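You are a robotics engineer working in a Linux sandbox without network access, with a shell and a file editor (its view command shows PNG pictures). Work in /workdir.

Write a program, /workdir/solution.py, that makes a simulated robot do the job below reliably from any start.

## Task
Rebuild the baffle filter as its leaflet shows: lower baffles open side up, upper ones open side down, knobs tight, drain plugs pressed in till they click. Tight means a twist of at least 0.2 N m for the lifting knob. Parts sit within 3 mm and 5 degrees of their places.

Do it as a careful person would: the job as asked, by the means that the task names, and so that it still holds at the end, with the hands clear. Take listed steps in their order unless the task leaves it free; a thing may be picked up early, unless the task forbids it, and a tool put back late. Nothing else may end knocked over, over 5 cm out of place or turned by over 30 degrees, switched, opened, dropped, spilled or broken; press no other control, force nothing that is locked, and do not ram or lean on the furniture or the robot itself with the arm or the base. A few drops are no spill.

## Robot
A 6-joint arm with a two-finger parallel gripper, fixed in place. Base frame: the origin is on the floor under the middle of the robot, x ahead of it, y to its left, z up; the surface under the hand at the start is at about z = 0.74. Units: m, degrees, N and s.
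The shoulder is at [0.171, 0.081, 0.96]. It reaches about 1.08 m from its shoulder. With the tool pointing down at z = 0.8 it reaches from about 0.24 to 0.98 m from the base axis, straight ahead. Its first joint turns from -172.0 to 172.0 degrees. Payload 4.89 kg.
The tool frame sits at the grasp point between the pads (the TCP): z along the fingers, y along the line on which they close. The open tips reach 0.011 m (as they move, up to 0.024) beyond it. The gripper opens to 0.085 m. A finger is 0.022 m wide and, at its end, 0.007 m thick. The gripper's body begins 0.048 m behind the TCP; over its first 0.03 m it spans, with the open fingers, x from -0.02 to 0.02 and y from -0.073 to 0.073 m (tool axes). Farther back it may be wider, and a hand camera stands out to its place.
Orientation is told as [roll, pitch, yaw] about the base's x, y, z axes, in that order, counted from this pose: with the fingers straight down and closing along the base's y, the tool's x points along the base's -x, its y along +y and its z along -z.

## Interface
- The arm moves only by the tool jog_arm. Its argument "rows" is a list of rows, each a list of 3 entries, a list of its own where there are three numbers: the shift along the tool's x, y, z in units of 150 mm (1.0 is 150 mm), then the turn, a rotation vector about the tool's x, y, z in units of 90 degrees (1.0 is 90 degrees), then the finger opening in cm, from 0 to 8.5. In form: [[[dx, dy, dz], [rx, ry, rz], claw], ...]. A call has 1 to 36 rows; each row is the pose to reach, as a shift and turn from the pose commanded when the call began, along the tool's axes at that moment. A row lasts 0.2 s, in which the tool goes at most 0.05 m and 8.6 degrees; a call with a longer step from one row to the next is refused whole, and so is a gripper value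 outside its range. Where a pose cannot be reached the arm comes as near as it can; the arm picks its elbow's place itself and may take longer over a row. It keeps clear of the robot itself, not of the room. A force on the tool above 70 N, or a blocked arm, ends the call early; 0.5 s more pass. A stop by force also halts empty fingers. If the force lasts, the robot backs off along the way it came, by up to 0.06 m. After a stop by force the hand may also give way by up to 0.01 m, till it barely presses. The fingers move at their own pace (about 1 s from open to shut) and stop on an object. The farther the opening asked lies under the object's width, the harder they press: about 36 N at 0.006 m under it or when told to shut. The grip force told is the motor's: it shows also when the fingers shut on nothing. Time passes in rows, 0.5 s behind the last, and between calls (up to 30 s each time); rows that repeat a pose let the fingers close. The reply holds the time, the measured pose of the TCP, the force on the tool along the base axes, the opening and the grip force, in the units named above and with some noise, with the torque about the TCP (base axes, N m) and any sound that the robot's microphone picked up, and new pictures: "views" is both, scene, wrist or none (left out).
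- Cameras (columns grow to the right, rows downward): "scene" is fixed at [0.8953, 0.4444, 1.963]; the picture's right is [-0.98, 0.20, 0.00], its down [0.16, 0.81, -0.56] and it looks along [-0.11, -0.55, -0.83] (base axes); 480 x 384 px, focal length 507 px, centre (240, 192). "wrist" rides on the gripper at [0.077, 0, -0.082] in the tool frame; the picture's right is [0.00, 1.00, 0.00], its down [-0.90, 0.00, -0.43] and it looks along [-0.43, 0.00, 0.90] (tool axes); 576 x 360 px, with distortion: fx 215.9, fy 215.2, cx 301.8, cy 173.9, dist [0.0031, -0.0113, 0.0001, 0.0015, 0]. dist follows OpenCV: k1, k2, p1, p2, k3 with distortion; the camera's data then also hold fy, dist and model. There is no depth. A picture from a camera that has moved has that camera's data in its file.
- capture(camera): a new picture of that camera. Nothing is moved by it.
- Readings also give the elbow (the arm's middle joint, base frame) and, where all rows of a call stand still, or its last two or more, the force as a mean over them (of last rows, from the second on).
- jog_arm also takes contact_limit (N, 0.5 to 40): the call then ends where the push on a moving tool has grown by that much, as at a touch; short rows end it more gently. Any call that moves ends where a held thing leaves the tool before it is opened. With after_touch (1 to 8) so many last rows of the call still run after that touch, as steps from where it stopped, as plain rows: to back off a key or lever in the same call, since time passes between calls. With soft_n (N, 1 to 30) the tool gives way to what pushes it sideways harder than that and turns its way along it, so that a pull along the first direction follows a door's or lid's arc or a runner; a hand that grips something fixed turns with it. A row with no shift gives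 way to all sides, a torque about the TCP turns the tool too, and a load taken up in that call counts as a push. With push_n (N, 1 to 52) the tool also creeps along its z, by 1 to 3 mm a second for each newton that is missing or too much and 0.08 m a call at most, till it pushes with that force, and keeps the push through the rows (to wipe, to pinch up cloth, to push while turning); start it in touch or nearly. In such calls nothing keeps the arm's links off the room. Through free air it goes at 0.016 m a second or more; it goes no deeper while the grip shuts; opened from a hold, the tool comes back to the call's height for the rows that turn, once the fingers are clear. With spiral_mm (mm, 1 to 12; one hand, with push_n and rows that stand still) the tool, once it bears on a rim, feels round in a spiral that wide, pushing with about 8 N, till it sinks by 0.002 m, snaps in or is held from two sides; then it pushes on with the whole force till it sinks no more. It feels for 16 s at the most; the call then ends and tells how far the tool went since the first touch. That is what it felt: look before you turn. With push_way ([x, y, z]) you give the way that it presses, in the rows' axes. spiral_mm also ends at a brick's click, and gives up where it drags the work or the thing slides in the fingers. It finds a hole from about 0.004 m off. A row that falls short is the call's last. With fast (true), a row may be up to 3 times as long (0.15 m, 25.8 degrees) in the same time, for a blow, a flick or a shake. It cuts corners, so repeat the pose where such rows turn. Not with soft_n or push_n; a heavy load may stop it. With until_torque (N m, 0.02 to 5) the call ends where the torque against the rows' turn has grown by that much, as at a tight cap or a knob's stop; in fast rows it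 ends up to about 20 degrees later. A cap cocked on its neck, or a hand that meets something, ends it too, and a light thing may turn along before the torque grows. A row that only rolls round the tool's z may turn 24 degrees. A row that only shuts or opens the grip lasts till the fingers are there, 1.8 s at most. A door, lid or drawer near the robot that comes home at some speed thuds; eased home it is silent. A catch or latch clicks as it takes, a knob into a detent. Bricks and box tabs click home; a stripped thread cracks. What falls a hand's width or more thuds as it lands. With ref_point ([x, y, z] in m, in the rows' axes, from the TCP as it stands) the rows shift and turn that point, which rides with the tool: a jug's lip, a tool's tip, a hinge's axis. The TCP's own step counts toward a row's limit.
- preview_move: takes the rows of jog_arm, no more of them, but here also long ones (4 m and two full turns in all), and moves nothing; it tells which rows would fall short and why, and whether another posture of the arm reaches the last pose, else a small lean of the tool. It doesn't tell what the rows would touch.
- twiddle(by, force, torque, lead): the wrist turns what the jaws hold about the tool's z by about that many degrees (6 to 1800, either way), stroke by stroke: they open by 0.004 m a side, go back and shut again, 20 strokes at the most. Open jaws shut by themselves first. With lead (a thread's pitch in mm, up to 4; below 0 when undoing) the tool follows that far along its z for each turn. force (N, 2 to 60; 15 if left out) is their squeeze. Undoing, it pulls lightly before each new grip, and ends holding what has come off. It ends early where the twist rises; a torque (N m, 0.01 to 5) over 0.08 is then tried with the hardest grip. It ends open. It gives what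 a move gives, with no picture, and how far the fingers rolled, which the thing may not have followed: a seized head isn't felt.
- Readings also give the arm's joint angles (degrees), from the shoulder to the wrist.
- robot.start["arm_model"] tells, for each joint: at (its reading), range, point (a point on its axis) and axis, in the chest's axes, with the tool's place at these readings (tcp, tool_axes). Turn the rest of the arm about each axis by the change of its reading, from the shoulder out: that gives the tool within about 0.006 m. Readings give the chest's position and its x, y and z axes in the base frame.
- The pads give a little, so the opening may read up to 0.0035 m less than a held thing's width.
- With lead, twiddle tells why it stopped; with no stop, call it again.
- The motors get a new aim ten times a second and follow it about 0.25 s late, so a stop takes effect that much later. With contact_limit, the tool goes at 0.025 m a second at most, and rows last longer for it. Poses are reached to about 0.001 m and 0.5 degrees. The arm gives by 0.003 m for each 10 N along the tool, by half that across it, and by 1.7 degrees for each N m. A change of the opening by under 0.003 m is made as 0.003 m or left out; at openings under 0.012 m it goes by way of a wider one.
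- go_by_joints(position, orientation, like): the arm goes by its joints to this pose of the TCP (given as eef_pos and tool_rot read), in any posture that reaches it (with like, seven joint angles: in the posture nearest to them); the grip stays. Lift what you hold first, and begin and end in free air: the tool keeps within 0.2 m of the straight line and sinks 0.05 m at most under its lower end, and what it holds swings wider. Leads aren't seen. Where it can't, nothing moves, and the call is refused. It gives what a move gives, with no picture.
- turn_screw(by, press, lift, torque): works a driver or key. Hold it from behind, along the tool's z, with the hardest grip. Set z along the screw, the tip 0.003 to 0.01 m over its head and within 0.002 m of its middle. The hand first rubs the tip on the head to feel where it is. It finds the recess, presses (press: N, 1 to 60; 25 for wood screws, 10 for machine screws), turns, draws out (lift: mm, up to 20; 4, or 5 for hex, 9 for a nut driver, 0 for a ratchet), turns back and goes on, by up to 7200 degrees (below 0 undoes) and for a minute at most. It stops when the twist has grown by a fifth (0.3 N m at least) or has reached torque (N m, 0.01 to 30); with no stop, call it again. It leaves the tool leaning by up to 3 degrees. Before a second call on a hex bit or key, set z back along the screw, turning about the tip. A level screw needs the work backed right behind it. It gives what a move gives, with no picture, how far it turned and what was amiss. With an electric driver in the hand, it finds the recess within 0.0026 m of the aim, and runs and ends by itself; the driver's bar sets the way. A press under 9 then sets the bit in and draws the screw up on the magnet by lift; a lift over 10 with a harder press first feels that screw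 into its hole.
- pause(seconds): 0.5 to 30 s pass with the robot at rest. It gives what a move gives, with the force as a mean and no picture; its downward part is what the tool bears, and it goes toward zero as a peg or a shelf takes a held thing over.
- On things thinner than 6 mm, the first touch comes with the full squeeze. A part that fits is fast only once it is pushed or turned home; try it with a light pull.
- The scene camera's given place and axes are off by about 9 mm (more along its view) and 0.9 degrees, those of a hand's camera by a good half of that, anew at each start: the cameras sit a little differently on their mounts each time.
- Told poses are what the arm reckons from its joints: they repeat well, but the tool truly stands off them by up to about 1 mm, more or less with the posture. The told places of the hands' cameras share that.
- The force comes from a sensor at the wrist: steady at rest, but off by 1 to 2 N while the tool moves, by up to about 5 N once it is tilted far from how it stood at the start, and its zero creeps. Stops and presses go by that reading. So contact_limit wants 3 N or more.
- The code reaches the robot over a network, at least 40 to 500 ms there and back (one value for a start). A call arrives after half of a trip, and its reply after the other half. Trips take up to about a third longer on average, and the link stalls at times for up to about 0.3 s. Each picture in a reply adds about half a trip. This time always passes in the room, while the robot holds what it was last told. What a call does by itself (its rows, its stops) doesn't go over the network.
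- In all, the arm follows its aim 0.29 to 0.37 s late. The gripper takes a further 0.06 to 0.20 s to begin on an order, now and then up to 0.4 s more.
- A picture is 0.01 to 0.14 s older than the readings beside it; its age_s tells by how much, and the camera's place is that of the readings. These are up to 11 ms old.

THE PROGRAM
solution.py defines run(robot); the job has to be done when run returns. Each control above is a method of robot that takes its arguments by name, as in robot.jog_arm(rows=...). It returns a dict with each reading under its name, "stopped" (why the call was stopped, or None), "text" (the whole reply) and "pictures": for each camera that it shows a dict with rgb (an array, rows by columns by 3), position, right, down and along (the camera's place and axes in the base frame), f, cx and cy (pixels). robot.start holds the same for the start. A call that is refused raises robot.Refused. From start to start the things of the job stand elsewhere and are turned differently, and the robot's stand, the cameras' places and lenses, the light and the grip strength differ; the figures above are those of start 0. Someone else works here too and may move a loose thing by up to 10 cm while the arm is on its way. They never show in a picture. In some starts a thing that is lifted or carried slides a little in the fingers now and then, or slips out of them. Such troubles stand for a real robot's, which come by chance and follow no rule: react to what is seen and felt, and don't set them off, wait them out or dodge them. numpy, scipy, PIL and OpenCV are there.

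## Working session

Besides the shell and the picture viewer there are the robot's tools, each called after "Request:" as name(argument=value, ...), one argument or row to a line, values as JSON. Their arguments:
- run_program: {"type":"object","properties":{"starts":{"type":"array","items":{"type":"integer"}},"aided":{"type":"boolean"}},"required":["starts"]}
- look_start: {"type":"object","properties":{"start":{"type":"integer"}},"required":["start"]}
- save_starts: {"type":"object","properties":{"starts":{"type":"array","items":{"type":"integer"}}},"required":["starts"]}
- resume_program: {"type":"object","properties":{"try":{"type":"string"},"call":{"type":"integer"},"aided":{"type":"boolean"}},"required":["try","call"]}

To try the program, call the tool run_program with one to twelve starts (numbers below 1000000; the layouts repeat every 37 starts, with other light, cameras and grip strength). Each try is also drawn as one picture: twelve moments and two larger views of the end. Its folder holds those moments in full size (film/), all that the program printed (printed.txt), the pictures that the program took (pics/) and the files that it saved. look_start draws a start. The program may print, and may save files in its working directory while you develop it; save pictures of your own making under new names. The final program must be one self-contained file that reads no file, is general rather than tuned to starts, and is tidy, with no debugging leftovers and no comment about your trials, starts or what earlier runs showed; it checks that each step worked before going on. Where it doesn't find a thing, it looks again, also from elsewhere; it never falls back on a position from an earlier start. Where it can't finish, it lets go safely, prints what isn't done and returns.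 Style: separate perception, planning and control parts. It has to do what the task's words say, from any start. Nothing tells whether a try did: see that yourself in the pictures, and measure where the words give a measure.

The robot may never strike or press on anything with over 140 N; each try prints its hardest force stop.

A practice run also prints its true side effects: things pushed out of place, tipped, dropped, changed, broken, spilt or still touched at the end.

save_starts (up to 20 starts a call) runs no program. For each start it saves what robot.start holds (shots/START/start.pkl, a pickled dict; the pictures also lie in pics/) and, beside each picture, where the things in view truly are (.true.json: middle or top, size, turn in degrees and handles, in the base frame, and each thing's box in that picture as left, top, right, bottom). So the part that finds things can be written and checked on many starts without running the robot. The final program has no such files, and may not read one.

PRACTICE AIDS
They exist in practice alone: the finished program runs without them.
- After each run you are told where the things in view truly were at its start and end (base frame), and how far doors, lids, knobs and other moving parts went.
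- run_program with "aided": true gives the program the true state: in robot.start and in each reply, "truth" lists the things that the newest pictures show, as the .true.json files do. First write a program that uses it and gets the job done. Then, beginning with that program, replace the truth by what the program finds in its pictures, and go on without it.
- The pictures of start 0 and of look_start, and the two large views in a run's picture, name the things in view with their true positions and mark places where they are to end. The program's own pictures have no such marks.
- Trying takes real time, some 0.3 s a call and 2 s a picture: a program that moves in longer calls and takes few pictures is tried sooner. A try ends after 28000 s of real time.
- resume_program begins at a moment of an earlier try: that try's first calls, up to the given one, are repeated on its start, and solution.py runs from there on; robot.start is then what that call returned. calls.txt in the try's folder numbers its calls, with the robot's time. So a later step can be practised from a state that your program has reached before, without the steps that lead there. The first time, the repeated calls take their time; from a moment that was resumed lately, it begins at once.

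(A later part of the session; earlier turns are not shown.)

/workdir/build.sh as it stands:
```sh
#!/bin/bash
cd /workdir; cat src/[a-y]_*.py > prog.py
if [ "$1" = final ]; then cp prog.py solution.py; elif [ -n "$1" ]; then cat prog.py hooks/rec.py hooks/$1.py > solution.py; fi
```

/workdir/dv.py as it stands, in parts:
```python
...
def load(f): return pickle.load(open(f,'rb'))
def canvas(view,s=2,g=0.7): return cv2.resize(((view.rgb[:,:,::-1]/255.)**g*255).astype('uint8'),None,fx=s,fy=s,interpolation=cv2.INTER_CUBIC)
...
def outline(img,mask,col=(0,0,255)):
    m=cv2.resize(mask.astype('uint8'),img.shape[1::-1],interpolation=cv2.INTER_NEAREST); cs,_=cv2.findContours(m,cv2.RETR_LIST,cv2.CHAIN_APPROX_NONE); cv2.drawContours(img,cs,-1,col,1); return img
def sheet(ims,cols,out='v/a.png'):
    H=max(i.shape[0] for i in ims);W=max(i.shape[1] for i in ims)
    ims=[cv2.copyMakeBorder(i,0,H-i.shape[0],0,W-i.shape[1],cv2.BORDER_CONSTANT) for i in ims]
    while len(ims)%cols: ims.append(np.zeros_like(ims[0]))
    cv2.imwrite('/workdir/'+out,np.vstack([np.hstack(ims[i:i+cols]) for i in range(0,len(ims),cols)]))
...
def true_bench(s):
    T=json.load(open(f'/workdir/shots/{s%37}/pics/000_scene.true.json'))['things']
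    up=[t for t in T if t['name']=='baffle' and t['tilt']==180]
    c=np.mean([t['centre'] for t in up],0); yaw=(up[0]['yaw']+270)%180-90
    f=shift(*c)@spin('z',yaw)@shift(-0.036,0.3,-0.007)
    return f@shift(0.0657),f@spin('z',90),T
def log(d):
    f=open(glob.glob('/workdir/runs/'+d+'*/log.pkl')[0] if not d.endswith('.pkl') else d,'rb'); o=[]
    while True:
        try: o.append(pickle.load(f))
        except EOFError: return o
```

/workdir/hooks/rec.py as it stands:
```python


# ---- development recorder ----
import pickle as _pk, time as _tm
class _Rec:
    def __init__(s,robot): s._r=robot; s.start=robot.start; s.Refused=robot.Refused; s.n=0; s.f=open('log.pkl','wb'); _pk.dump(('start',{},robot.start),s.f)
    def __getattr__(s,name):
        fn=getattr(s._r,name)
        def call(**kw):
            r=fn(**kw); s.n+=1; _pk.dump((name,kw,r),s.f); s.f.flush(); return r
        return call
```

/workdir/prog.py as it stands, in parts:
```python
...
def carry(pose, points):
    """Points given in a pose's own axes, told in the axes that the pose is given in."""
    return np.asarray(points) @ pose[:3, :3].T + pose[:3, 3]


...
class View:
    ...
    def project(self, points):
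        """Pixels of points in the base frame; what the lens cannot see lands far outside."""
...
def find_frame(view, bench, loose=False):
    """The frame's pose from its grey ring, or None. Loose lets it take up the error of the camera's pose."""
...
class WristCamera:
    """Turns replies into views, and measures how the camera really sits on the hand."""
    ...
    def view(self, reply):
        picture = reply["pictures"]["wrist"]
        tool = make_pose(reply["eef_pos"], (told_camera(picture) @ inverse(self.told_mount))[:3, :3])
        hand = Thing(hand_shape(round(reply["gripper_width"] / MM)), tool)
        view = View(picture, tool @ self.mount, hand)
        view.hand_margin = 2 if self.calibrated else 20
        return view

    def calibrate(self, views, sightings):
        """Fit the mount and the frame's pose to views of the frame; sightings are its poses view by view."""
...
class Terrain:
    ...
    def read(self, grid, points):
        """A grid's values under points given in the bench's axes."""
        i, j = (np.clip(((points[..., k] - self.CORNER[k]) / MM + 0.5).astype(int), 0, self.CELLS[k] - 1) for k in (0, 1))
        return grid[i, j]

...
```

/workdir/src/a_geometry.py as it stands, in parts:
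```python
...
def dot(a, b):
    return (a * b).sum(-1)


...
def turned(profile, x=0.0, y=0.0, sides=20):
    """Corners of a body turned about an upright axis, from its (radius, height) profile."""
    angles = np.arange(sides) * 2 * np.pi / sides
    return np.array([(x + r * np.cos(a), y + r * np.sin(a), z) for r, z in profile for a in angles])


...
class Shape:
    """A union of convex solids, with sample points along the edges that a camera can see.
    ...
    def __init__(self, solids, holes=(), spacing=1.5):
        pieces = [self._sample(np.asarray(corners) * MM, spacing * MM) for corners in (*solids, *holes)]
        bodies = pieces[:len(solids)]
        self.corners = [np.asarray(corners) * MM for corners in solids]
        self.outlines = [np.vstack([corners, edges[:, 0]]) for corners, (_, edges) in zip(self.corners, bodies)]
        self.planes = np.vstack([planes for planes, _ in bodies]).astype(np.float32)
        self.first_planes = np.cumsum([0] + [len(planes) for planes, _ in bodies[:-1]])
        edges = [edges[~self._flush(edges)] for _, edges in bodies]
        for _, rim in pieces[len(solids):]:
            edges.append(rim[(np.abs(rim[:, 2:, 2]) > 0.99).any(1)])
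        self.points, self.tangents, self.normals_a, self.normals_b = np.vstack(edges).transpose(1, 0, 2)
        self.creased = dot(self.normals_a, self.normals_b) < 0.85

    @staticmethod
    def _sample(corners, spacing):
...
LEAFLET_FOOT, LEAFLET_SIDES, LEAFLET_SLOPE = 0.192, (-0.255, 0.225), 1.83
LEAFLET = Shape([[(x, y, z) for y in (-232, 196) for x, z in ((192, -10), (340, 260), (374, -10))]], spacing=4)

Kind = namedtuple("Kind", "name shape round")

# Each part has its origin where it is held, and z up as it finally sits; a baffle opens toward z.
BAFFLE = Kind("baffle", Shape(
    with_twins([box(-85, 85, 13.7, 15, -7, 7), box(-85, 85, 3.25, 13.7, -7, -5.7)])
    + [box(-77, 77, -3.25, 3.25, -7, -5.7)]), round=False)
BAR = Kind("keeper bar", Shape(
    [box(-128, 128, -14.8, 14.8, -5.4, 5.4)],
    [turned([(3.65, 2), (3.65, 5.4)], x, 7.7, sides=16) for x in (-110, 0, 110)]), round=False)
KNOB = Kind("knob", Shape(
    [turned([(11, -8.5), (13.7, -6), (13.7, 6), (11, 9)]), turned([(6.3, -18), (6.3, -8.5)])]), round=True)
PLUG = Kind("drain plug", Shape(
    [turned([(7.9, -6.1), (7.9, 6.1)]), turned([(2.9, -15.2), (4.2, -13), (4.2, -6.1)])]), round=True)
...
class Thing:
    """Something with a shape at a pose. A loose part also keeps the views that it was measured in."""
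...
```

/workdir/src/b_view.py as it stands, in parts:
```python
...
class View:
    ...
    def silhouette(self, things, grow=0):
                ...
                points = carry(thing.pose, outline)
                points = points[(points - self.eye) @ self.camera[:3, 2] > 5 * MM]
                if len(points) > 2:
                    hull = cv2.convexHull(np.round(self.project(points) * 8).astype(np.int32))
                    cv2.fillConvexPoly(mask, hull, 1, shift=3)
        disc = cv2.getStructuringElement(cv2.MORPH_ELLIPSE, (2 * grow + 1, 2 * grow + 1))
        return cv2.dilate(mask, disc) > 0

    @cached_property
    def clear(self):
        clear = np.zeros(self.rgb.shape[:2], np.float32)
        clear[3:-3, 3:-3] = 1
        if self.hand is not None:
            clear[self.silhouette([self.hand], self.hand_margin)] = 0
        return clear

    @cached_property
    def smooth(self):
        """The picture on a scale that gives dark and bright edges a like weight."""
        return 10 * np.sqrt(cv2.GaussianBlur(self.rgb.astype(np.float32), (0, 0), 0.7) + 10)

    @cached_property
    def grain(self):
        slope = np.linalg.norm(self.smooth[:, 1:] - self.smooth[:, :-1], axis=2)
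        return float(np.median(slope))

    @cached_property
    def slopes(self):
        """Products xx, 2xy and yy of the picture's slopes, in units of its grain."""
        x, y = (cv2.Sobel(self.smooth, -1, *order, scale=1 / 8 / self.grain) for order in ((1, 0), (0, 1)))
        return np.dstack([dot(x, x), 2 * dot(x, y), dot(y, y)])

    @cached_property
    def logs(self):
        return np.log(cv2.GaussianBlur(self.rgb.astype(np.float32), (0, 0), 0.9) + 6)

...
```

Request:
run_program(
  starts=[40,41,43,45,48,54,59,65,66,69],
  aided=true,
)

```text
start 40: the program ran to its end; ended at 35 s after 11 calls; force stops 0; side effects: none; picture: runs/010_start40/film.png
truly, at the start (base frame, m): baffle middle [0.745, -0.112, 0.757], turned -10.0 degrees; baffle middle [0.806, -0.177, 0.757], turned -45.0 degrees; baffle middle [0.849, -0.219, 0.757], turned -45.0 degrees; baffle middle [0.891, -0.262, 0.757], turned -45.0 degrees; baffle middle [0.933, -0.304, 0.757], turned -45.0 degrees; baffle middle [1.027, -0.334, 0.757], turned -27.0 degrees; baffle middle [0.339, -0.559, 0.757], turned 135.0 degrees; baffle middle [0.382, -0.601, 0.757], turned 135.0 degrees; baffle middle [0.424, -0.643, 0.757], turned 135.0 degrees; baffle middle [0.467, -0.686, 0.757], turned 135.0 degrees; baffle middle [0.509, -0.728, 0.757], turned 135.0 degrees; keeper bar middle [0.717, -0.512, 0.755], turned -135.0 degrees; keeper bar middle [0.761, -0.556, 0.755], turned 45.0 degrees; lifting knob middle [0.626, -0.658, 0.763], turned 101.0 degrees; lifting knob middle [0.306, -0.685, 0.763], turned -142.0 degrees; drain plug middle [0.327, -0.738, 0.758], turned 172.0 degrees
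truly, at the end (base frame, m): baffle middle [0.745, -0.112, 0.757], turned -10.0 degrees; baffle middle [0.806, -0.177, 0.757], turned -45.0 degrees; baffle middle [0.849, -0.219, 0.757], turned -45.0 degrees; baffle middle [0.891, -0.262, 0.757], turned -45.0 degrees; baffle middle [0.933, -0.304, 0.757], turned -45.0 degrees; baffle middle [1.027, -0.334, 0.757], turned -27.0 degrees; baffle middle [0.339, -0.559, 0.757], turned 135.0 degrees; baffle middle [0.382, -0.601, 0.757], turned 135.0 degrees; baffle middle [0.424, -0.643, 0.757], turned 135.0 degrees; baffle middle [0.467, -0.686, 0.757], turned 135.0 degrees; baffle middle [0.509, -0.728, 0.757], turned 135.0 degrees; keeper bar middle [0.717, -0.512, 0.755], turned -135.0 degrees; keeper bar middle [0.761, -0.556, 0.755], turned 45.0 degrees; lifting knob middle [0.626, -0.658, 0.763], turned 101.0 degrees; lifting knob middle [0.306, -0.685, 0.763], turned -142.0 degrees; drain plug middle [0.583, -0.724, 0.758], turned -159.0 degrees

start 41: the program ran to its end; ended at 31 s after 10 calls; force stops 0; side effects: none; picture: runs/010_start41/film.png
truly, at the start (base frame, m): baffle middle [0.764, -0.064, 0.757], turned -45.0 degrees; baffle middle [0.806, -0.106, 0.757], turned -45.0 degrees; baffle middle [0.911, -0.093, 0.757], turned 137.0 degrees; baffle middle [0.904, -0.18, 0.757], turned -48.0 degrees; baffle middle [0.933, -0.233, 0.757], turned -45.0 degrees; baffle middle [1.091, -0.193, 0.757], turned -19.0 degrees; baffle middle [0.339, -0.488, 0.757], turned 135.0 degrees; baffle middle [0.382, -0.53, 0.757], turned 135.0 degrees; baffle middle [0.424, -0.573, 0.757], turned 135.0 degrees; baffle middle [0.467, -0.615, 0.757], turned 135.0 degrees; baffle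 middle [0.509, -0.658, 0.757], turned 135.0 degrees; keeper bar middle [0.717, -0.441, 0.755], turned -135.0 degrees; keeper bar middle [0.761, -0.485, 0.755], turned 45.0 degrees; lifting knob middle [0.603, -0.646, 0.763], turned -135.0 degrees; lifting knob middle [0.349, -0.674, 0.763], turned -171.0 degrees; drain plug middle [0.465, -0.811, 0.758], turned 110.0 degrees
truly, at the end (base frame, m): baffle middle [0.764, -0.064, 0.757], turned -45.0 degrees; baffle middle [0.806, -0.106, 0.757], turned -45.0 degrees; baffle middle [0.911, -0.093, 0.757], turned 137.0 degrees; baffle middle [0.904, -0.18, 0.757], turned -48.0 degrees; baffle middle [0.933, -0.233, 0.757], turned -45.0 degrees; baffle middle [1.091, -0.193, 0.757], turned -19.0 degrees; baffle middle [0.339, -0.488, 0.757], turned 135.0 degrees; baffle middle [0.382, -0.53, 0.757], turned 135.0 degrees; baffle middle [0.424, -0.573, 0.757], turned 135.0 degrees; baffle middle [0.467, -0.615, 0.757], turned 135.0 degrees; baffle middle [0.509, -0.658, 0.757], turned 135.0 degrees; keeper bar middle [0.717, -0.441, 0.755], turned -135.0 degrees; keeper bar middle [0.761, -0.485, 0.755], turned 45.0 degrees; lifting knob middle [0.603, -0.646, 0.763], turned -135.0 degrees; lifting knob middle [0.349, -0.674, 0.763], turned -171.0 degrees; drain plug middle [0.465, -0.811, 0.758], turned 110.0 degrees

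start 43: the program ran to its end; ended at 34 s after 11 calls; force stops 0; side effects: none; picture: runs/010_start43/film.png
truly, at the start (base frame, m): baffle middle [0.731, -0.044, 0.754], turned -45.0 degrees; baffle middle [0.771, -0.141, 0.757], turned -45.0 degrees; baffle middle [0.813, -0.184, 0.757], turned -45.0 degrees; baffle middle [0.856, -0.226, 0.757], turned -45.0 degrees; baffle middle [0.898, -0.269, 0.757], turned -45.0 degrees; baffle middle [0.94, -0.311, 0.757], turned -45.0 degrees; baffle middle [0.304, -0.523, 0.757], turned 135.0 degrees; baffle middle [0.346, -0.566, 0.757], turned 135.0 degrees; baffle middle [0.389, -0.608, 0.757], turned 135.0 degrees; baffle middle [0.431, -0.651, 0.757], turned 135.0 degrees; baffle middle [0.474, -0.693, 0.757], turned 135.0 degrees; keeper bar middle [0.705, -0.453, 0.755], turned -138.0 degrees; keeper bar middle [0.726, -0.521, 0.755], turned 45.0 degrees; lifting knob middle [0.568, -0.681, 0.763], turned -135.0 degrees; lifting knob middle [0.478, -0.872, 0.753], turned -87.0 degrees; drain plug middle [0.322, -0.711, 0.758], turned -63.0 degrees
truly, at the end (base frame, m): baffle middle [0.731, -0.044, 0.754], turned -45.0 degrees; baffle middle [0.856, -0.226, 0.757], turned -45.0 degrees; baffle middle [0.898, -0.269, 0.757], turned -45.0 degrees; baffle middle [0.94, -0.311, 0.757], turned -45.0 degrees; baffle middle [0.304, -0.523, 0.757], turned 135.0 degrees; baffle middle [0.346, -0.566, 0.757], turned 135.0 degrees; baffle middle [0.389, -0.608, 0.757], turned 135.0 degrees; baffle middle [0.431, -0.651, 0.757], turned 135.0 degrees; baffle middle [0.474, -0.693, 0.757], turned 135.0 degrees; keeper bar middle [0.705, -0.453, 0.755], turned -138.0 degrees; keeper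 bar middle [0.726, -0.521, 0.755], turned 45.0 degrees; lifting knob middle [0.568, -0.681, 0.763], turned -135.0 degrees; lifting knob middle [0.478, -0.872, 0.753], turned -87.0 degrees; drain plug middle [0.322, -0.711, 0.758], turned -63.0 degrees; drain plug middle [0.54, -0.748, 0.758], turned 171.0 degrees; filter leaflet middle [0.826, -0.621, 0.873], turned -135.0 degrees

start 45: the program ran to its end; ended at 38 s after 11 calls; force stops 0; side effects: none; picture: runs/010_start45/film.png
truly, at the start (base frame, m): baffle middle [0.485, 0.445, 0.757], turned 0.0 degrees; baffle middle [0.545, 0.445, 0.757], turned 0.0 degrees; baffle middle [0.605, 0.445, 0.757], turned 0.0 degrees; baffle middle [0.657, 0.502, 0.757], turned -174.0 degrees; baffle middle [0.725, 0.445, 0.757], turned 0.0 degrees; baffle middle [0.785, 0.445, 0.757], turned 0.0 degrees; baffle middle [0.485, -0.155, 0.757], turned -180.0 degrees; baffle middle [0.545, -0.155, 0.757], turned -180.0 degrees; baffle middle [0.605, -0.155, 0.757], turned -180.0 degrees; baffle middle [0.665, -0.155, 0.757], turned -180.0 degrees; baffle middle [0.725, -0.155, 0.757], turned -180.0 degrees; keeper bar middle [0.719, 0.145, 0.755], turned -90.0 degrees; keeper bar middle [0.781, 0.145, 0.755], turned 90.0 degrees; lifting knob middle [0.725, -0.037, 0.763], turned -10.0 degrees; lifting knob middle [0.822, -0.366, 0.753], turned -23.0 degrees; drain plug middle [0.61, -0.283, 0.758], turned -19.0 degrees
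truly, at the end (base frame, m): baffle middle [0.485, 0.445, 0.757], turned 0.0 degrees; baffle middle [0.545, 0.445, 0.757], turned 0.0 degrees; baffle middle [0.605, 0.445, 0.757], turned 0.0 degrees; baffle middle [0.657, 0.502, 0.757], turned -174.0 degrees; baffle middle [0.725, 0.445, 0.757], turned 0.0 degrees; baffle middle [0.785, 0.445, 0.757], turned 0.0 degrees; baffle middle [0.485, -0.155, 0.757], turned -180.0 degrees; baffle middle [0.545, -0.155, 0.757], turned -180.0 degrees; baffle middle [0.605, -0.155, 0.757], turned -180.0 degrees; baffle middle [0.665, -0.155, 0.757], turned -180.0 degrees; baffle middle [0.725, -0.155, 0.757], turned -180.0 degrees; keeper bar middle [0.719, 0.145, 0.755], turned -90.0 degrees; keeper bar middle [0.781, 0.145, 0.755], turned 90.0 degrees; lifting knob middle [0.725, -0.037, 0.763], turned -10.0 degrees; lifting knob middle [0.822, -0.366, 0.753], turned -23.0 degrees; drain plug middle [0.61, -0.283, 0.758], turned -19.0 degrees

start 48: the program ran to its end; ended at 34 s after 11 calls; force stops 0; side effects: none; picture: runs/010_start48/film.png
truly, at the start (base frame, m): baffle middle [0.513, 0.526, 0.757], turned -175.0 degrees; baffle middle [0.595, 0.445, 0.757], turned 0.0 degrees; baffle middle [0.655, 0.445, 0.757], turned 0.0 degrees; baffle middle [0.715, 0.445, 0.757], turned 0.0 degrees; baffle middle [0.775, 0.445, 0.757], turned 0.0 degrees; baffle middle [0.878, 0.484, 0.755], turned 152.0 degrees; baffle middle [0.535, -0.155, 0.757], turned -180.0 degrees; baffle middle [0.595, -0.155, 0.757], turned -180.0 degrees; baffle middle [0.655, -0.155, 0.757], turned -180.0 degrees; baffle middle [0.715, -0.155, 0.757], turned -180.0 degrees; baffle middle [0.775, -0.155,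 0.757], turned -180.0 degrees; keeper bar middle [0.769, 0.145, 0.755], turned -90.0 degrees; keeper bar middle [0.831, 0.145, 0.755], turned 90.0 degrees; lifting knob middle [0.838, -0.029, 0.763], turned -96.0 degrees; lifting knob middle [0.917, -0.145, 0.753], turned -98.0 degrees; drain plug middle [0.797, -0.291, 0.758], turned 176.0 degrees
truly, at the end (base frame, m): baffle middle [0.513, 0.526, 0.757], turned -175.0 degrees; baffle middle [0.535, -0.155, 0.757], turned -180.0 degrees; baffle middle [0.595, -0.155, 0.757], turned -180.0 degrees; baffle middle [0.655, -0.155, 0.757], turned -180.0 degrees; baffle middle [0.715, -0.155, 0.757], turned -180.0 degrees; baffle middle [0.775, -0.155, 0.757], turned -180.0 degrees; keeper bar middle [0.769, 0.145, 0.755], turned -90.0 degrees; lifting knob middle [0.838, -0.029, 0.763], turned -96.0 degrees; lifting knob middle [0.917, -0.145, 0.753], turned -98.0 degrees; drain plug middle [0.797, -0.291, 0.758], turned 176.0 degrees; drain plug middle [0.689, -0.306, 0.748], turned 167.0 degrees

start 54: the program ran to its end; ended at 30 s after 10 calls; force stops 0; side effects: none; picture: runs/010_start54/film.png
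truly, at the start (base frame, m): baffle middle [0.678, -0.108, 0.757], turned -54.0 degrees; baffle middle [0.718, -0.186, 0.757], turned 120.0 degrees; baffle middle [0.778, -0.219, 0.757], turned -45.0 degrees; baffle middle [0.82, -0.262, 0.757], turned -45.0 degrees; baffle middle [0.863, -0.304, 0.757], turned -45.0 degrees; baffle middle [0.905, -0.346, 0.757], turned -45.0 degrees; baffle middle [0.269, -0.559, 0.757], turned 135.0 degrees; baffle middle [0.311, -0.601, 0.757], turned 135.0 degrees; baffle middle [0.354, -0.643, 0.757], turned 135.0 degrees; baffle middle [0.396, -0.686, 0.757], turned 135.0 degrees; baffle middle [0.438, -0.728, 0.757], turned 135.0 degrees; keeper bar middle [0.646, -0.512, 0.755], turned -135.0 degrees; keeper bar middle [0.69, -0.556, 0.755], turned 45.0 degrees; lifting knob middle [0.532, -0.716, 0.763], turned -135.0 degrees; lifting knob middle [0.465, -0.892, 0.753], turned 74.0 degrees; drain plug middle [0.365, -0.495, 0.758], turned 111.0 degrees
truly, at the end (base frame, m): baffle middle [0.678, -0.108, 0.757], turned -54.0 degrees; baffle middle [0.718, -0.186, 0.757], turned 120.0 degrees; baffle middle [0.778, -0.219, 0.757], turned -45.0 degrees; baffle middle [0.82, -0.262, 0.757], turned -45.0 degrees; baffle middle [0.863, -0.304, 0.757], turned -45.0 degrees; baffle middle [0.905, -0.346, 0.757], turned -45.0 degrees; baffle middle [0.269, -0.559, 0.757], turned 135.0 degrees; baffle middle [0.311, -0.601, 0.757], turned 135.0 degrees; baffle middle [0.354, -0.643, 0.757], turned 135.0 degrees; baffle middle [0.396, -0.686, 0.757], turned 135.0 degrees; baffle middle [0.438, -0.728, 0.757], turned 135.0 degrees; keeper bar middle [0.646, -0.512, 0.755], turned -135.0 degrees; keeper bar middle [0.69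, -0.556, 0.755], turned 45.0 degrees; lifting knob middle [0.532, -0.716, 0.763], turned -135.0 degrees; lifting knob middle [0.465, -0.892, 0.753], turned 74.0 degrees; drain plug middle [0.365, -0.495, 0.758], turned 111.0 degrees
no plug

start 59: the program ran to its end; ended at 32 s after 11 calls; force stops 0; side effects: none; picture: runs/010_start59/film.png
truly, at the start (base frame, m): baffle middle [0.764, -0.134, 0.757], turned -45.0 degrees; baffle middle [0.777, -0.202, 0.757], turned -48.0 degrees; baffle middle [0.849, -0.219, 0.757], turned -45.0 degrees; baffle middle [0.952, -0.184, 0.757], turned 138.0 degrees; baffle middle [0.988, -0.24, 0.757], turned 138.0 degrees; baffle middle [0.976, -0.346, 0.757], turned -45.0 degrees; baffle middle [0.339, -0.559, 0.757], turned 135.0 degrees; baffle middle [0.382, -0.601, 0.757], turned 135.0 degrees; baffle middle [0.424, -0.643, 0.757], turned 135.0 degrees; baffle middle [0.467, -0.686, 0.757], turned 135.0 degrees; baffle middle [0.509, -0.728, 0.757], turned 135.0 degrees; keeper bar middle [0.717, -0.512, 0.755], turned -135.0 degrees; keeper bar middle [0.761, -0.556, 0.755], turned 45.0 degrees; lifting knob middle [0.637, -0.674, 0.763], turned -94.0 degrees; lifting knob middle [0.306, -0.804, 0.753], turned -10.0 degrees; drain plug middle [0.396, -0.823, 0.751], turned -92.0 degrees
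truly, at the end (base frame, m): baffle middle [0.764, -0.134, 0.757], turned -45.0 degrees; baffle middle [0.777, -0.202, 0.757], turned -48.0 degrees; baffle middle [0.849, -0.219, 0.757], turned -45.0 degrees; baffle middle [0.952, -0.184, 0.757], turned 138.0 degrees; baffle middle [0.988, -0.24, 0.757], turned 138.0 degrees; baffle middle [0.976, -0.346, 0.757], turned -45.0 degrees; baffle middle [0.339, -0.559, 0.757], turned 135.0 degrees; baffle middle [0.382, -0.601, 0.757], turned 135.0 degrees; baffle middle [0.424, -0.643, 0.757], turned 135.0 degrees; baffle middle [0.467, -0.686, 0.757], turned 135.0 degrees; baffle middle [0.509, -0.728, 0.757], turned 135.0 degrees; keeper bar middle [0.717, -0.512, 0.755], turned -135.0 degrees; keeper bar middle [0.761, -0.556, 0.755], turned 45.0 degrees; lifting knob middle [0.637, -0.674, 0.763], turned -94.0 degrees; lifting knob middle [0.306, -0.804, 0.753], turned -10.0 degrees; drain plug middle [0.396, -0.823, 0.751], turned -92.0 degrees

start 65: the program ran to its end; ended at 32 s after 11 calls; force stops 0; side effects: none; picture: runs/010_start65/film.png
truly, at the start (base frame, m): baffle middle [0.733, -0.048, 0.757], turned -78.0 degrees; baffle middle [0.735, -0.177, 0.757], turned -45.0 degrees; baffle middle [0.778, -0.219, 0.757], turned -45.0 degrees; baffle middle [0.82, -0.262, 0.757], turned -45.0 degrees; baffle middle [0.863, -0.304, 0.757], turned -45.0 degrees; baffle middle [0.905, -0.347, 0.757], turned -45.0 degrees; baffle middle [0.269, -0.559, 0.757], turned 135.0 degrees; baffle middle [0.311, -0.601, 0.757], turned 135.0 degrees; baffle middle [0.353, -0.644, 0.757], turned 135.0 degrees; baffle middle [0.396, -0.686, 0.757], turned 135.0 degrees; baffle middle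 [0.438, -0.728, 0.757], turned 135.0 degrees; keeper bar middle [0.646, -0.512, 0.755], turned -135.0 degrees; keeper bar middle [0.69, -0.556, 0.755], turned 45.0 degrees; lifting knob middle [0.55, -0.683, 0.763], turned -165.0 degrees; lifting knob middle [0.211, -0.76, 0.753], turned -124.0 degrees
truly, at the end (base frame, m): baffle middle [0.733, -0.048, 0.757], turned -78.0 degrees; baffle middle [0.735, -0.177, 0.757], turned -45.0 degrees; baffle middle [0.778, -0.219, 0.757], turned -45.0 degrees; baffle middle [0.82, -0.262, 0.757], turned -45.0 degrees; baffle middle [0.863, -0.304, 0.757], turned -45.0 degrees; baffle middle [0.905, -0.347, 0.757], turned -45.0 degrees; baffle middle [0.269, -0.559, 0.757], turned 135.0 degrees; baffle middle [0.311, -0.601, 0.757], turned 135.0 degrees; baffle middle [0.353, -0.644, 0.757], turned 135.0 degrees; baffle middle [0.396, -0.686, 0.757], turned 135.0 degrees; baffle middle [0.438, -0.728, 0.757], turned 135.0 degrees; keeper bar middle [0.646, -0.512, 0.755], turned -135.0 degrees; keeper bar middle [0.69, -0.556, 0.755], turned 45.0 degrees; lifting knob middle [0.55, -0.683, 0.763], turned -165.0 degrees; lifting knob middle [0.211, -0.76, 0.753], turned -124.0 degrees; drain plug middle [0.5, -0.858, 0.748], turned 152.0 degrees
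[True, False, True, False] True

start 66: the program ran to its end; ended at 34 s after 11 calls; force stops 0; side effects: none; picture: runs/010_start66/film.png
truly, at the start (base frame, m): baffle middle [0.762, -0.004, 0.754], turned -55.0 degrees; baffle middle [0.815, -0.08, 0.757], turned -43.0 degrees; baffle middle [0.848, -0.149, 0.757], turned -45.0 degrees; baffle middle [0.891, -0.191, 0.757], turned -45.0 degrees; baffle middle [0.933, -0.234, 0.757], turned -45.0 degrees; baffle middle [1.056, -0.252, 0.756], turned 169.0 degrees; baffle middle [0.339, -0.488, 0.757], turned 135.0 degrees; baffle middle [0.382, -0.53, 0.757], turned 135.0 degrees; baffle middle [0.424, -0.573, 0.757], turned 135.0 degrees; baffle middle [0.467, -0.615, 0.757], turned 135.0 degrees; baffle middle [0.509, -0.658, 0.757], turned 135.0 degrees; keeper bar middle [0.685, -0.469, 0.755], turned 40.0 degrees; keeper bar middle [0.761, -0.485, 0.755], turned 45.0 degrees; lifting knob middle [0.603, -0.646, 0.763], turned -135.0 degrees; lifting knob middle [0.541, -0.736, 0.764], turned -166.0 degrees; drain plug middle [0.495, -0.848, 0.748], turned 103.0 degrees
truly, at the end (base frame, m): baffle middle [0.762, -0.004, 0.754], turned -55.0 degrees; baffle middle [0.815, -0.08, 0.757], turned -43.0 degrees; baffle middle [0.848, -0.149, 0.757], turned -45.0 degrees; baffle middle [0.891, -0.191, 0.757], turned -45.0 degrees; baffle middle [0.933, -0.234, 0.757], turned -45.0 degrees; baffle middle [1.056, -0.252, 0.756], turned 169.0 degrees; baffle middle [0.339, -0.488, 0.757], turned 135.0 degrees; baffle middle [0.424, -0.573, 0.757], turned 135.0 degrees; baffle middle [0.467, -0.615, 0.757], turned 135.0 degrees; baffle middle [0.509, -0.658, 0.757],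 turned 135.0 degrees; keeper bar middle [0.685, -0.469, 0.755], turned 40.0 degrees; keeper bar middle [0.761, -0.485, 0.755], turned 45.0 degrees; lifting knob middle [0.603, -0.646, 0.763], turned -135.0 degrees; lifting knob middle [0.541, -0.736, 0.764], turned -166.0 degrees; drain plug middle [0.495, -0.848, 0.748], turned 103.0 degrees

start 69: the program ran to its end; ended at 33 s after 11 calls; force stops 0; side effects: none; picture: runs/010_start69/film.png
truly, at the start (base frame, m): baffle middle [0.677, -0.136, 0.757], turned -63.0 degrees; baffle middle [0.7, -0.212, 0.757], turned -45.0 degrees; baffle middle [0.742, -0.255, 0.757], turned -45.0 degrees; baffle middle [0.785, -0.297, 0.757], turned -45.0 degrees; baffle middle [0.827, -0.339, 0.757], turned -45.0 degrees; baffle middle [0.907, -0.359, 0.757], turned -29.0 degrees; baffle middle [0.233, -0.594, 0.757], turned 135.0 degrees; baffle middle [0.276, -0.636, 0.757], turned 135.0 degrees; baffle middle [0.318, -0.679, 0.757], turned 135.0 degrees; baffle middle [0.361, -0.721, 0.757], turned 135.0 degrees; baffle middle [0.403, -0.764, 0.757], turned 135.0 degrees; keeper bar middle [0.638, -0.527, 0.755], turned -134.0 degrees; keeper bar middle [0.655, -0.591, 0.755], turned 45.0 degrees; lifting knob middle [0.525, -0.714, 0.763], turned -115.0 degrees; lifting knob middle [0.523, -0.876, 0.753], turned 150.0 degrees; drain plug middle [0.175, -0.719, 0.758], turned 89.0 degrees
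truly, at the end (base frame, m): baffle middle [0.677, -0.136, 0.757], turned -63.0 degrees; baffle middle [0.7, -0.212, 0.757], turned -45.0 degrees; baffle middle [0.742, -0.255, 0.757], turned -45.0 degrees; baffle middle [0.785, -0.297, 0.757], turned -45.0 degrees; baffle middle [0.827, -0.339, 0.757], turned -45.0 degrees; baffle middle [0.907, -0.359, 0.757], turned -29.0 degrees; baffle middle [0.233, -0.594, 0.757], turned 135.0 degrees; baffle middle [0.276, -0.636, 0.757], turned 135.0 degrees; baffle middle [0.318, -0.679, 0.757], turned 135.0 degrees; baffle middle [0.361, -0.721, 0.757], turned 135.0 degrees; baffle middle [0.403, -0.764, 0.757], turned 135.0 degrees; keeper bar middle [0.638, -0.527, 0.755], turned -134.0 degrees; keeper bar middle [0.655, -0.591, 0.755], turned 45.0 degrees; lifting knob middle [0.525, -0.714, 0.763], turned -115.0 degrees; lifting knob middle [0.523, -0.876, 0.753], turned 150.0 degrees; drain plug middle [0.175, -0.719, 0.758], turned 89.0 degrees
```

```bash
cd /workdir; cat >> dv.py <<'E'
import os
def dataset(name):
    """calibrated views of a run: cam, bench, frame, views, truth"""
    L=log(name); s=int(name.split('start')[1]); cam=WristCamera(L[0][2]); bench,frame,T=true_bench(s)
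    cf=f'/workdir/v/mount_{name}.npy'
    if not os.path.exists(cf):
        V=[cam.view(r) for n,k,r in L[:4]]; F=[find_frame(v,bench,True) for v in V]; ok=[i for i in range(4) if F[i] is not None]
        fr=cam.calibrate([V[i] for i in ok],[F[i] for i in ok]); np.save(cf,np.stack([cam.mount,fr]))
    cam.mount,fr=np.load(cf); cam.calibrated=True
    return cam,bench,fr,[cam.view(r) for n,k,r in L if r.get('pictures',{}).get('wrist')],T
SETS=['009_start0','009_start2']+[f'010_start{s}' for s in (40, 41, 43, 45, 48, 54, 59, 65, 66, 69)]
def crop(im,view,p,half=40):
    s=im.shape[0]/360; u=(view.project(np.array(p))+.5)*s
    return cv2.getRectSubPix(im,(int(2*half*s),int(2*half*s)),(float(u[0]),float(u[1])))
E
cat > t.py <<'E'
from dv import *
ims=[]
for n in SETS[2:]:
    cam,bench,fr,V,T=dataset(n)
    row=[]
    for v in V[8:]:
        p=carry(v.hand.pose,(0,0,0.075)); row.append(crop(canvas(v,2.2),v,p,42))
    row=(row+[np.zeros_like(row[0])]*4)[:4]; cv2.putText(row[0],n[9:],(3,18),0,.6,(0,255,255),2)
    ims+=row
sheet(ims,8)
E
python3 t.py
```

```text
(no output)
```

View /workdir/v/a.png

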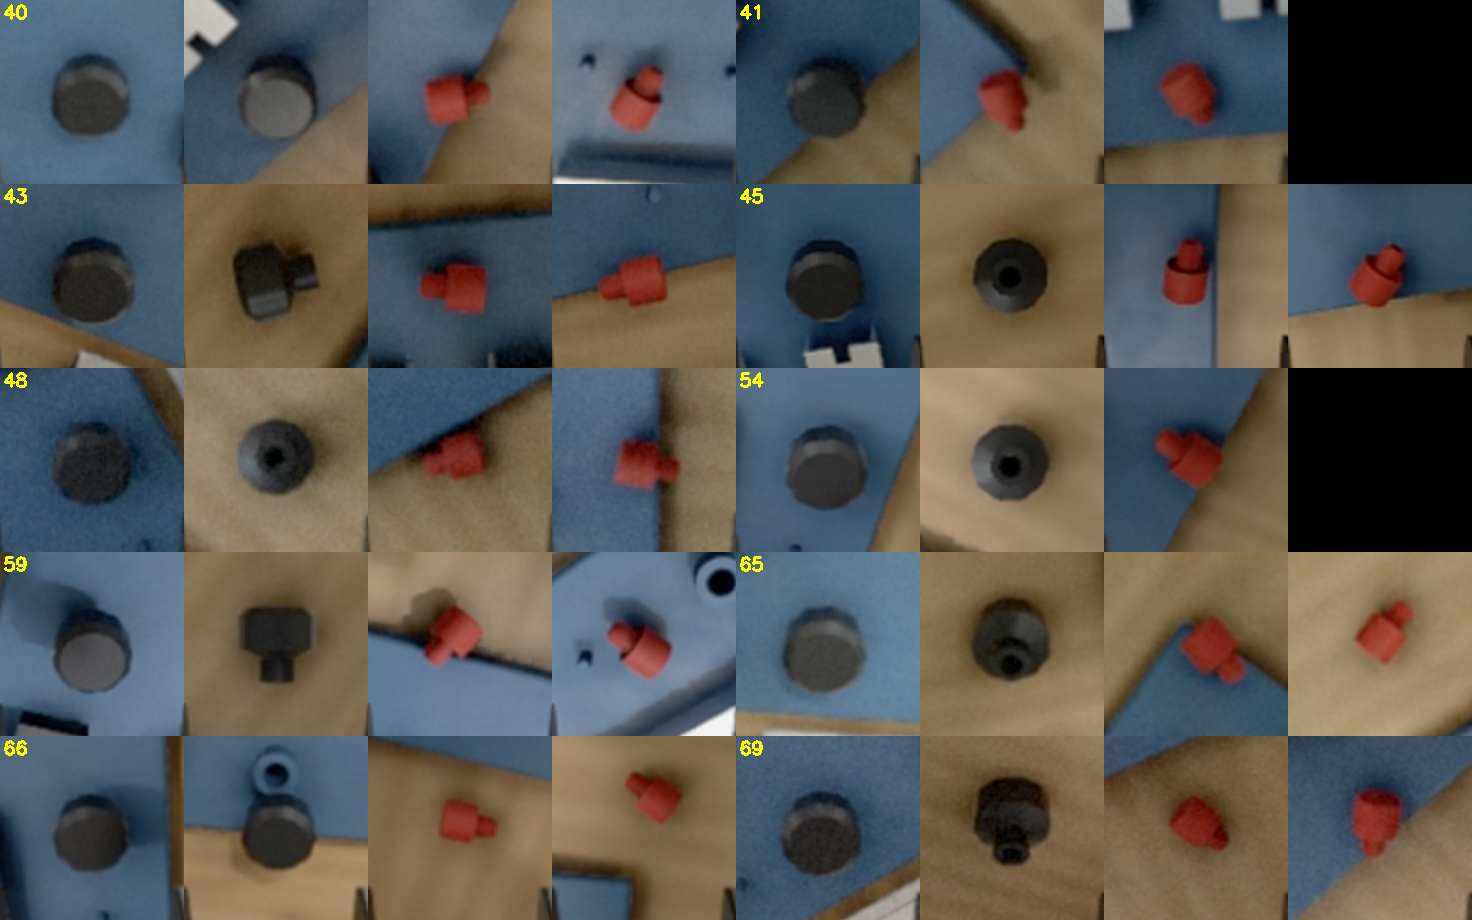

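```bash
cd /workdir; python3 - <<'E'
p='src/a_geometry.py'; s=open(p).read()
s=s.replace('''Kind = namedtuple("Kind", "name shape round")
''','''Kind = namedtuple("Kind", "name count colour round shape")
''')
s=s.replace('BAFFLE = Kind("baffle", Shape(','BAFFLE = Kind("baffle", 11, "pale", False, Shape(')
s=s.replace('BAR = Kind("keeper bar", Shape(','BAR = Kind("keeper bar", 2, "dark", False, Shape(')
s=s.replace('KNOB = Kind("knob", Shape(','KNOB = Kind("knob", 2, "dark", True, Shape(')
s=s.replace('PLUG = Kind("drain plug", Shape(','PLUG = Kind("drain plug", 2, "red", True, Shape(')
s=s.replace(', round=False)',')').replace(', round=True)',')')
s=s.replace('''turned([(6.3, -18), (6.3, -8.5)])]))''','''turned([(6.3, -18), (6.3, -8.5)])],
    [turned([(3.4, -18), (3.4, -15)], sides=16)]))''')
s=s.replace('''        self.creased = dot(self.normals_a, self.normals_b) < 0.85
''','''        self.creased = dot(self.normals_a, self.normals_b) < 0.85
        self.size = np.ptp(np.vstack(self.corners), axis=0)
''')
s=s.replace("LEAFLET = Shape([[(x, y, z) for y in (-232, 196) for x, z in ((192, -10), (340, 260), (374, -10))]], spacing=4)",
"LEAFLET = Shape([[(x, y, z) for y in (-255, 225) for x, z in ((192, -10), (330, 270), (374, 270), (374, -10))]], spacing=9)")
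open(p,'w').write(s)
p='src/b_view.py'; s=open(p).read()
s=s.replace('''    @cached_property
    def light(self):
        return self.logs.mean(2)
''','''    @cached_property
    def contrast(self):
        """How much brighter each pixel is than the mat or table around it (log)."""
        light, ground = self.logs.mean(2), (1 - self.grey) * self.clear + 1e-4
        return light - cv2.blur(light * ground, (61, 61)) / cv2.blur(ground, (61, 61))

    @cached_property
    def solid_grey(self):
        """Grey without the thin seam between mat and table."""
        return cv2.morphologyEx(self.grey, cv2.MORPH_OPEN, np.ones((4, 4), np.uint8))

    @cached_property
    def pale(self):
        return self.solid_grey * np.clip((self.contrast + 0.45) / 0.25, 0, 1)

    @cached_property
    def dark(self):
        dull = self.solid_grey * np.clip((0.5 - self.contrast) / 0.25, 0, 1)
        return np.maximum(dull, np.clip((-self.contrast - 0.25) / 0.6, 0, 1)) * (1 - self.red)
''')
s=s.replace("np.ones((4, 4), np.uint8))","np.ones((5, 5), np.uint8))")
open(p,'w').write(s)
E
./build.sh; cat > t.py <<'E'
from dv import *
ims=[]
for n,i in (('010_start40',7),('010_start59',7),('010_start48',7),('010_start65',2),('010_start54',7)):
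    cam,bench,fr,V,T=dataset(n); v=V[i]
    g=lambda a:np.repeat((np.clip(a,0,1)*255).astype('uint8')[...,None],3,2)
    im=canvas(v,1); outline(im,v.silhouette([Thing(LEAFLET,bench)]))
    ims+=[im,g(v.pale),g(v.dark)]
sheet(ims,3)
E
python3 t.py
```

```text
(no output)
```

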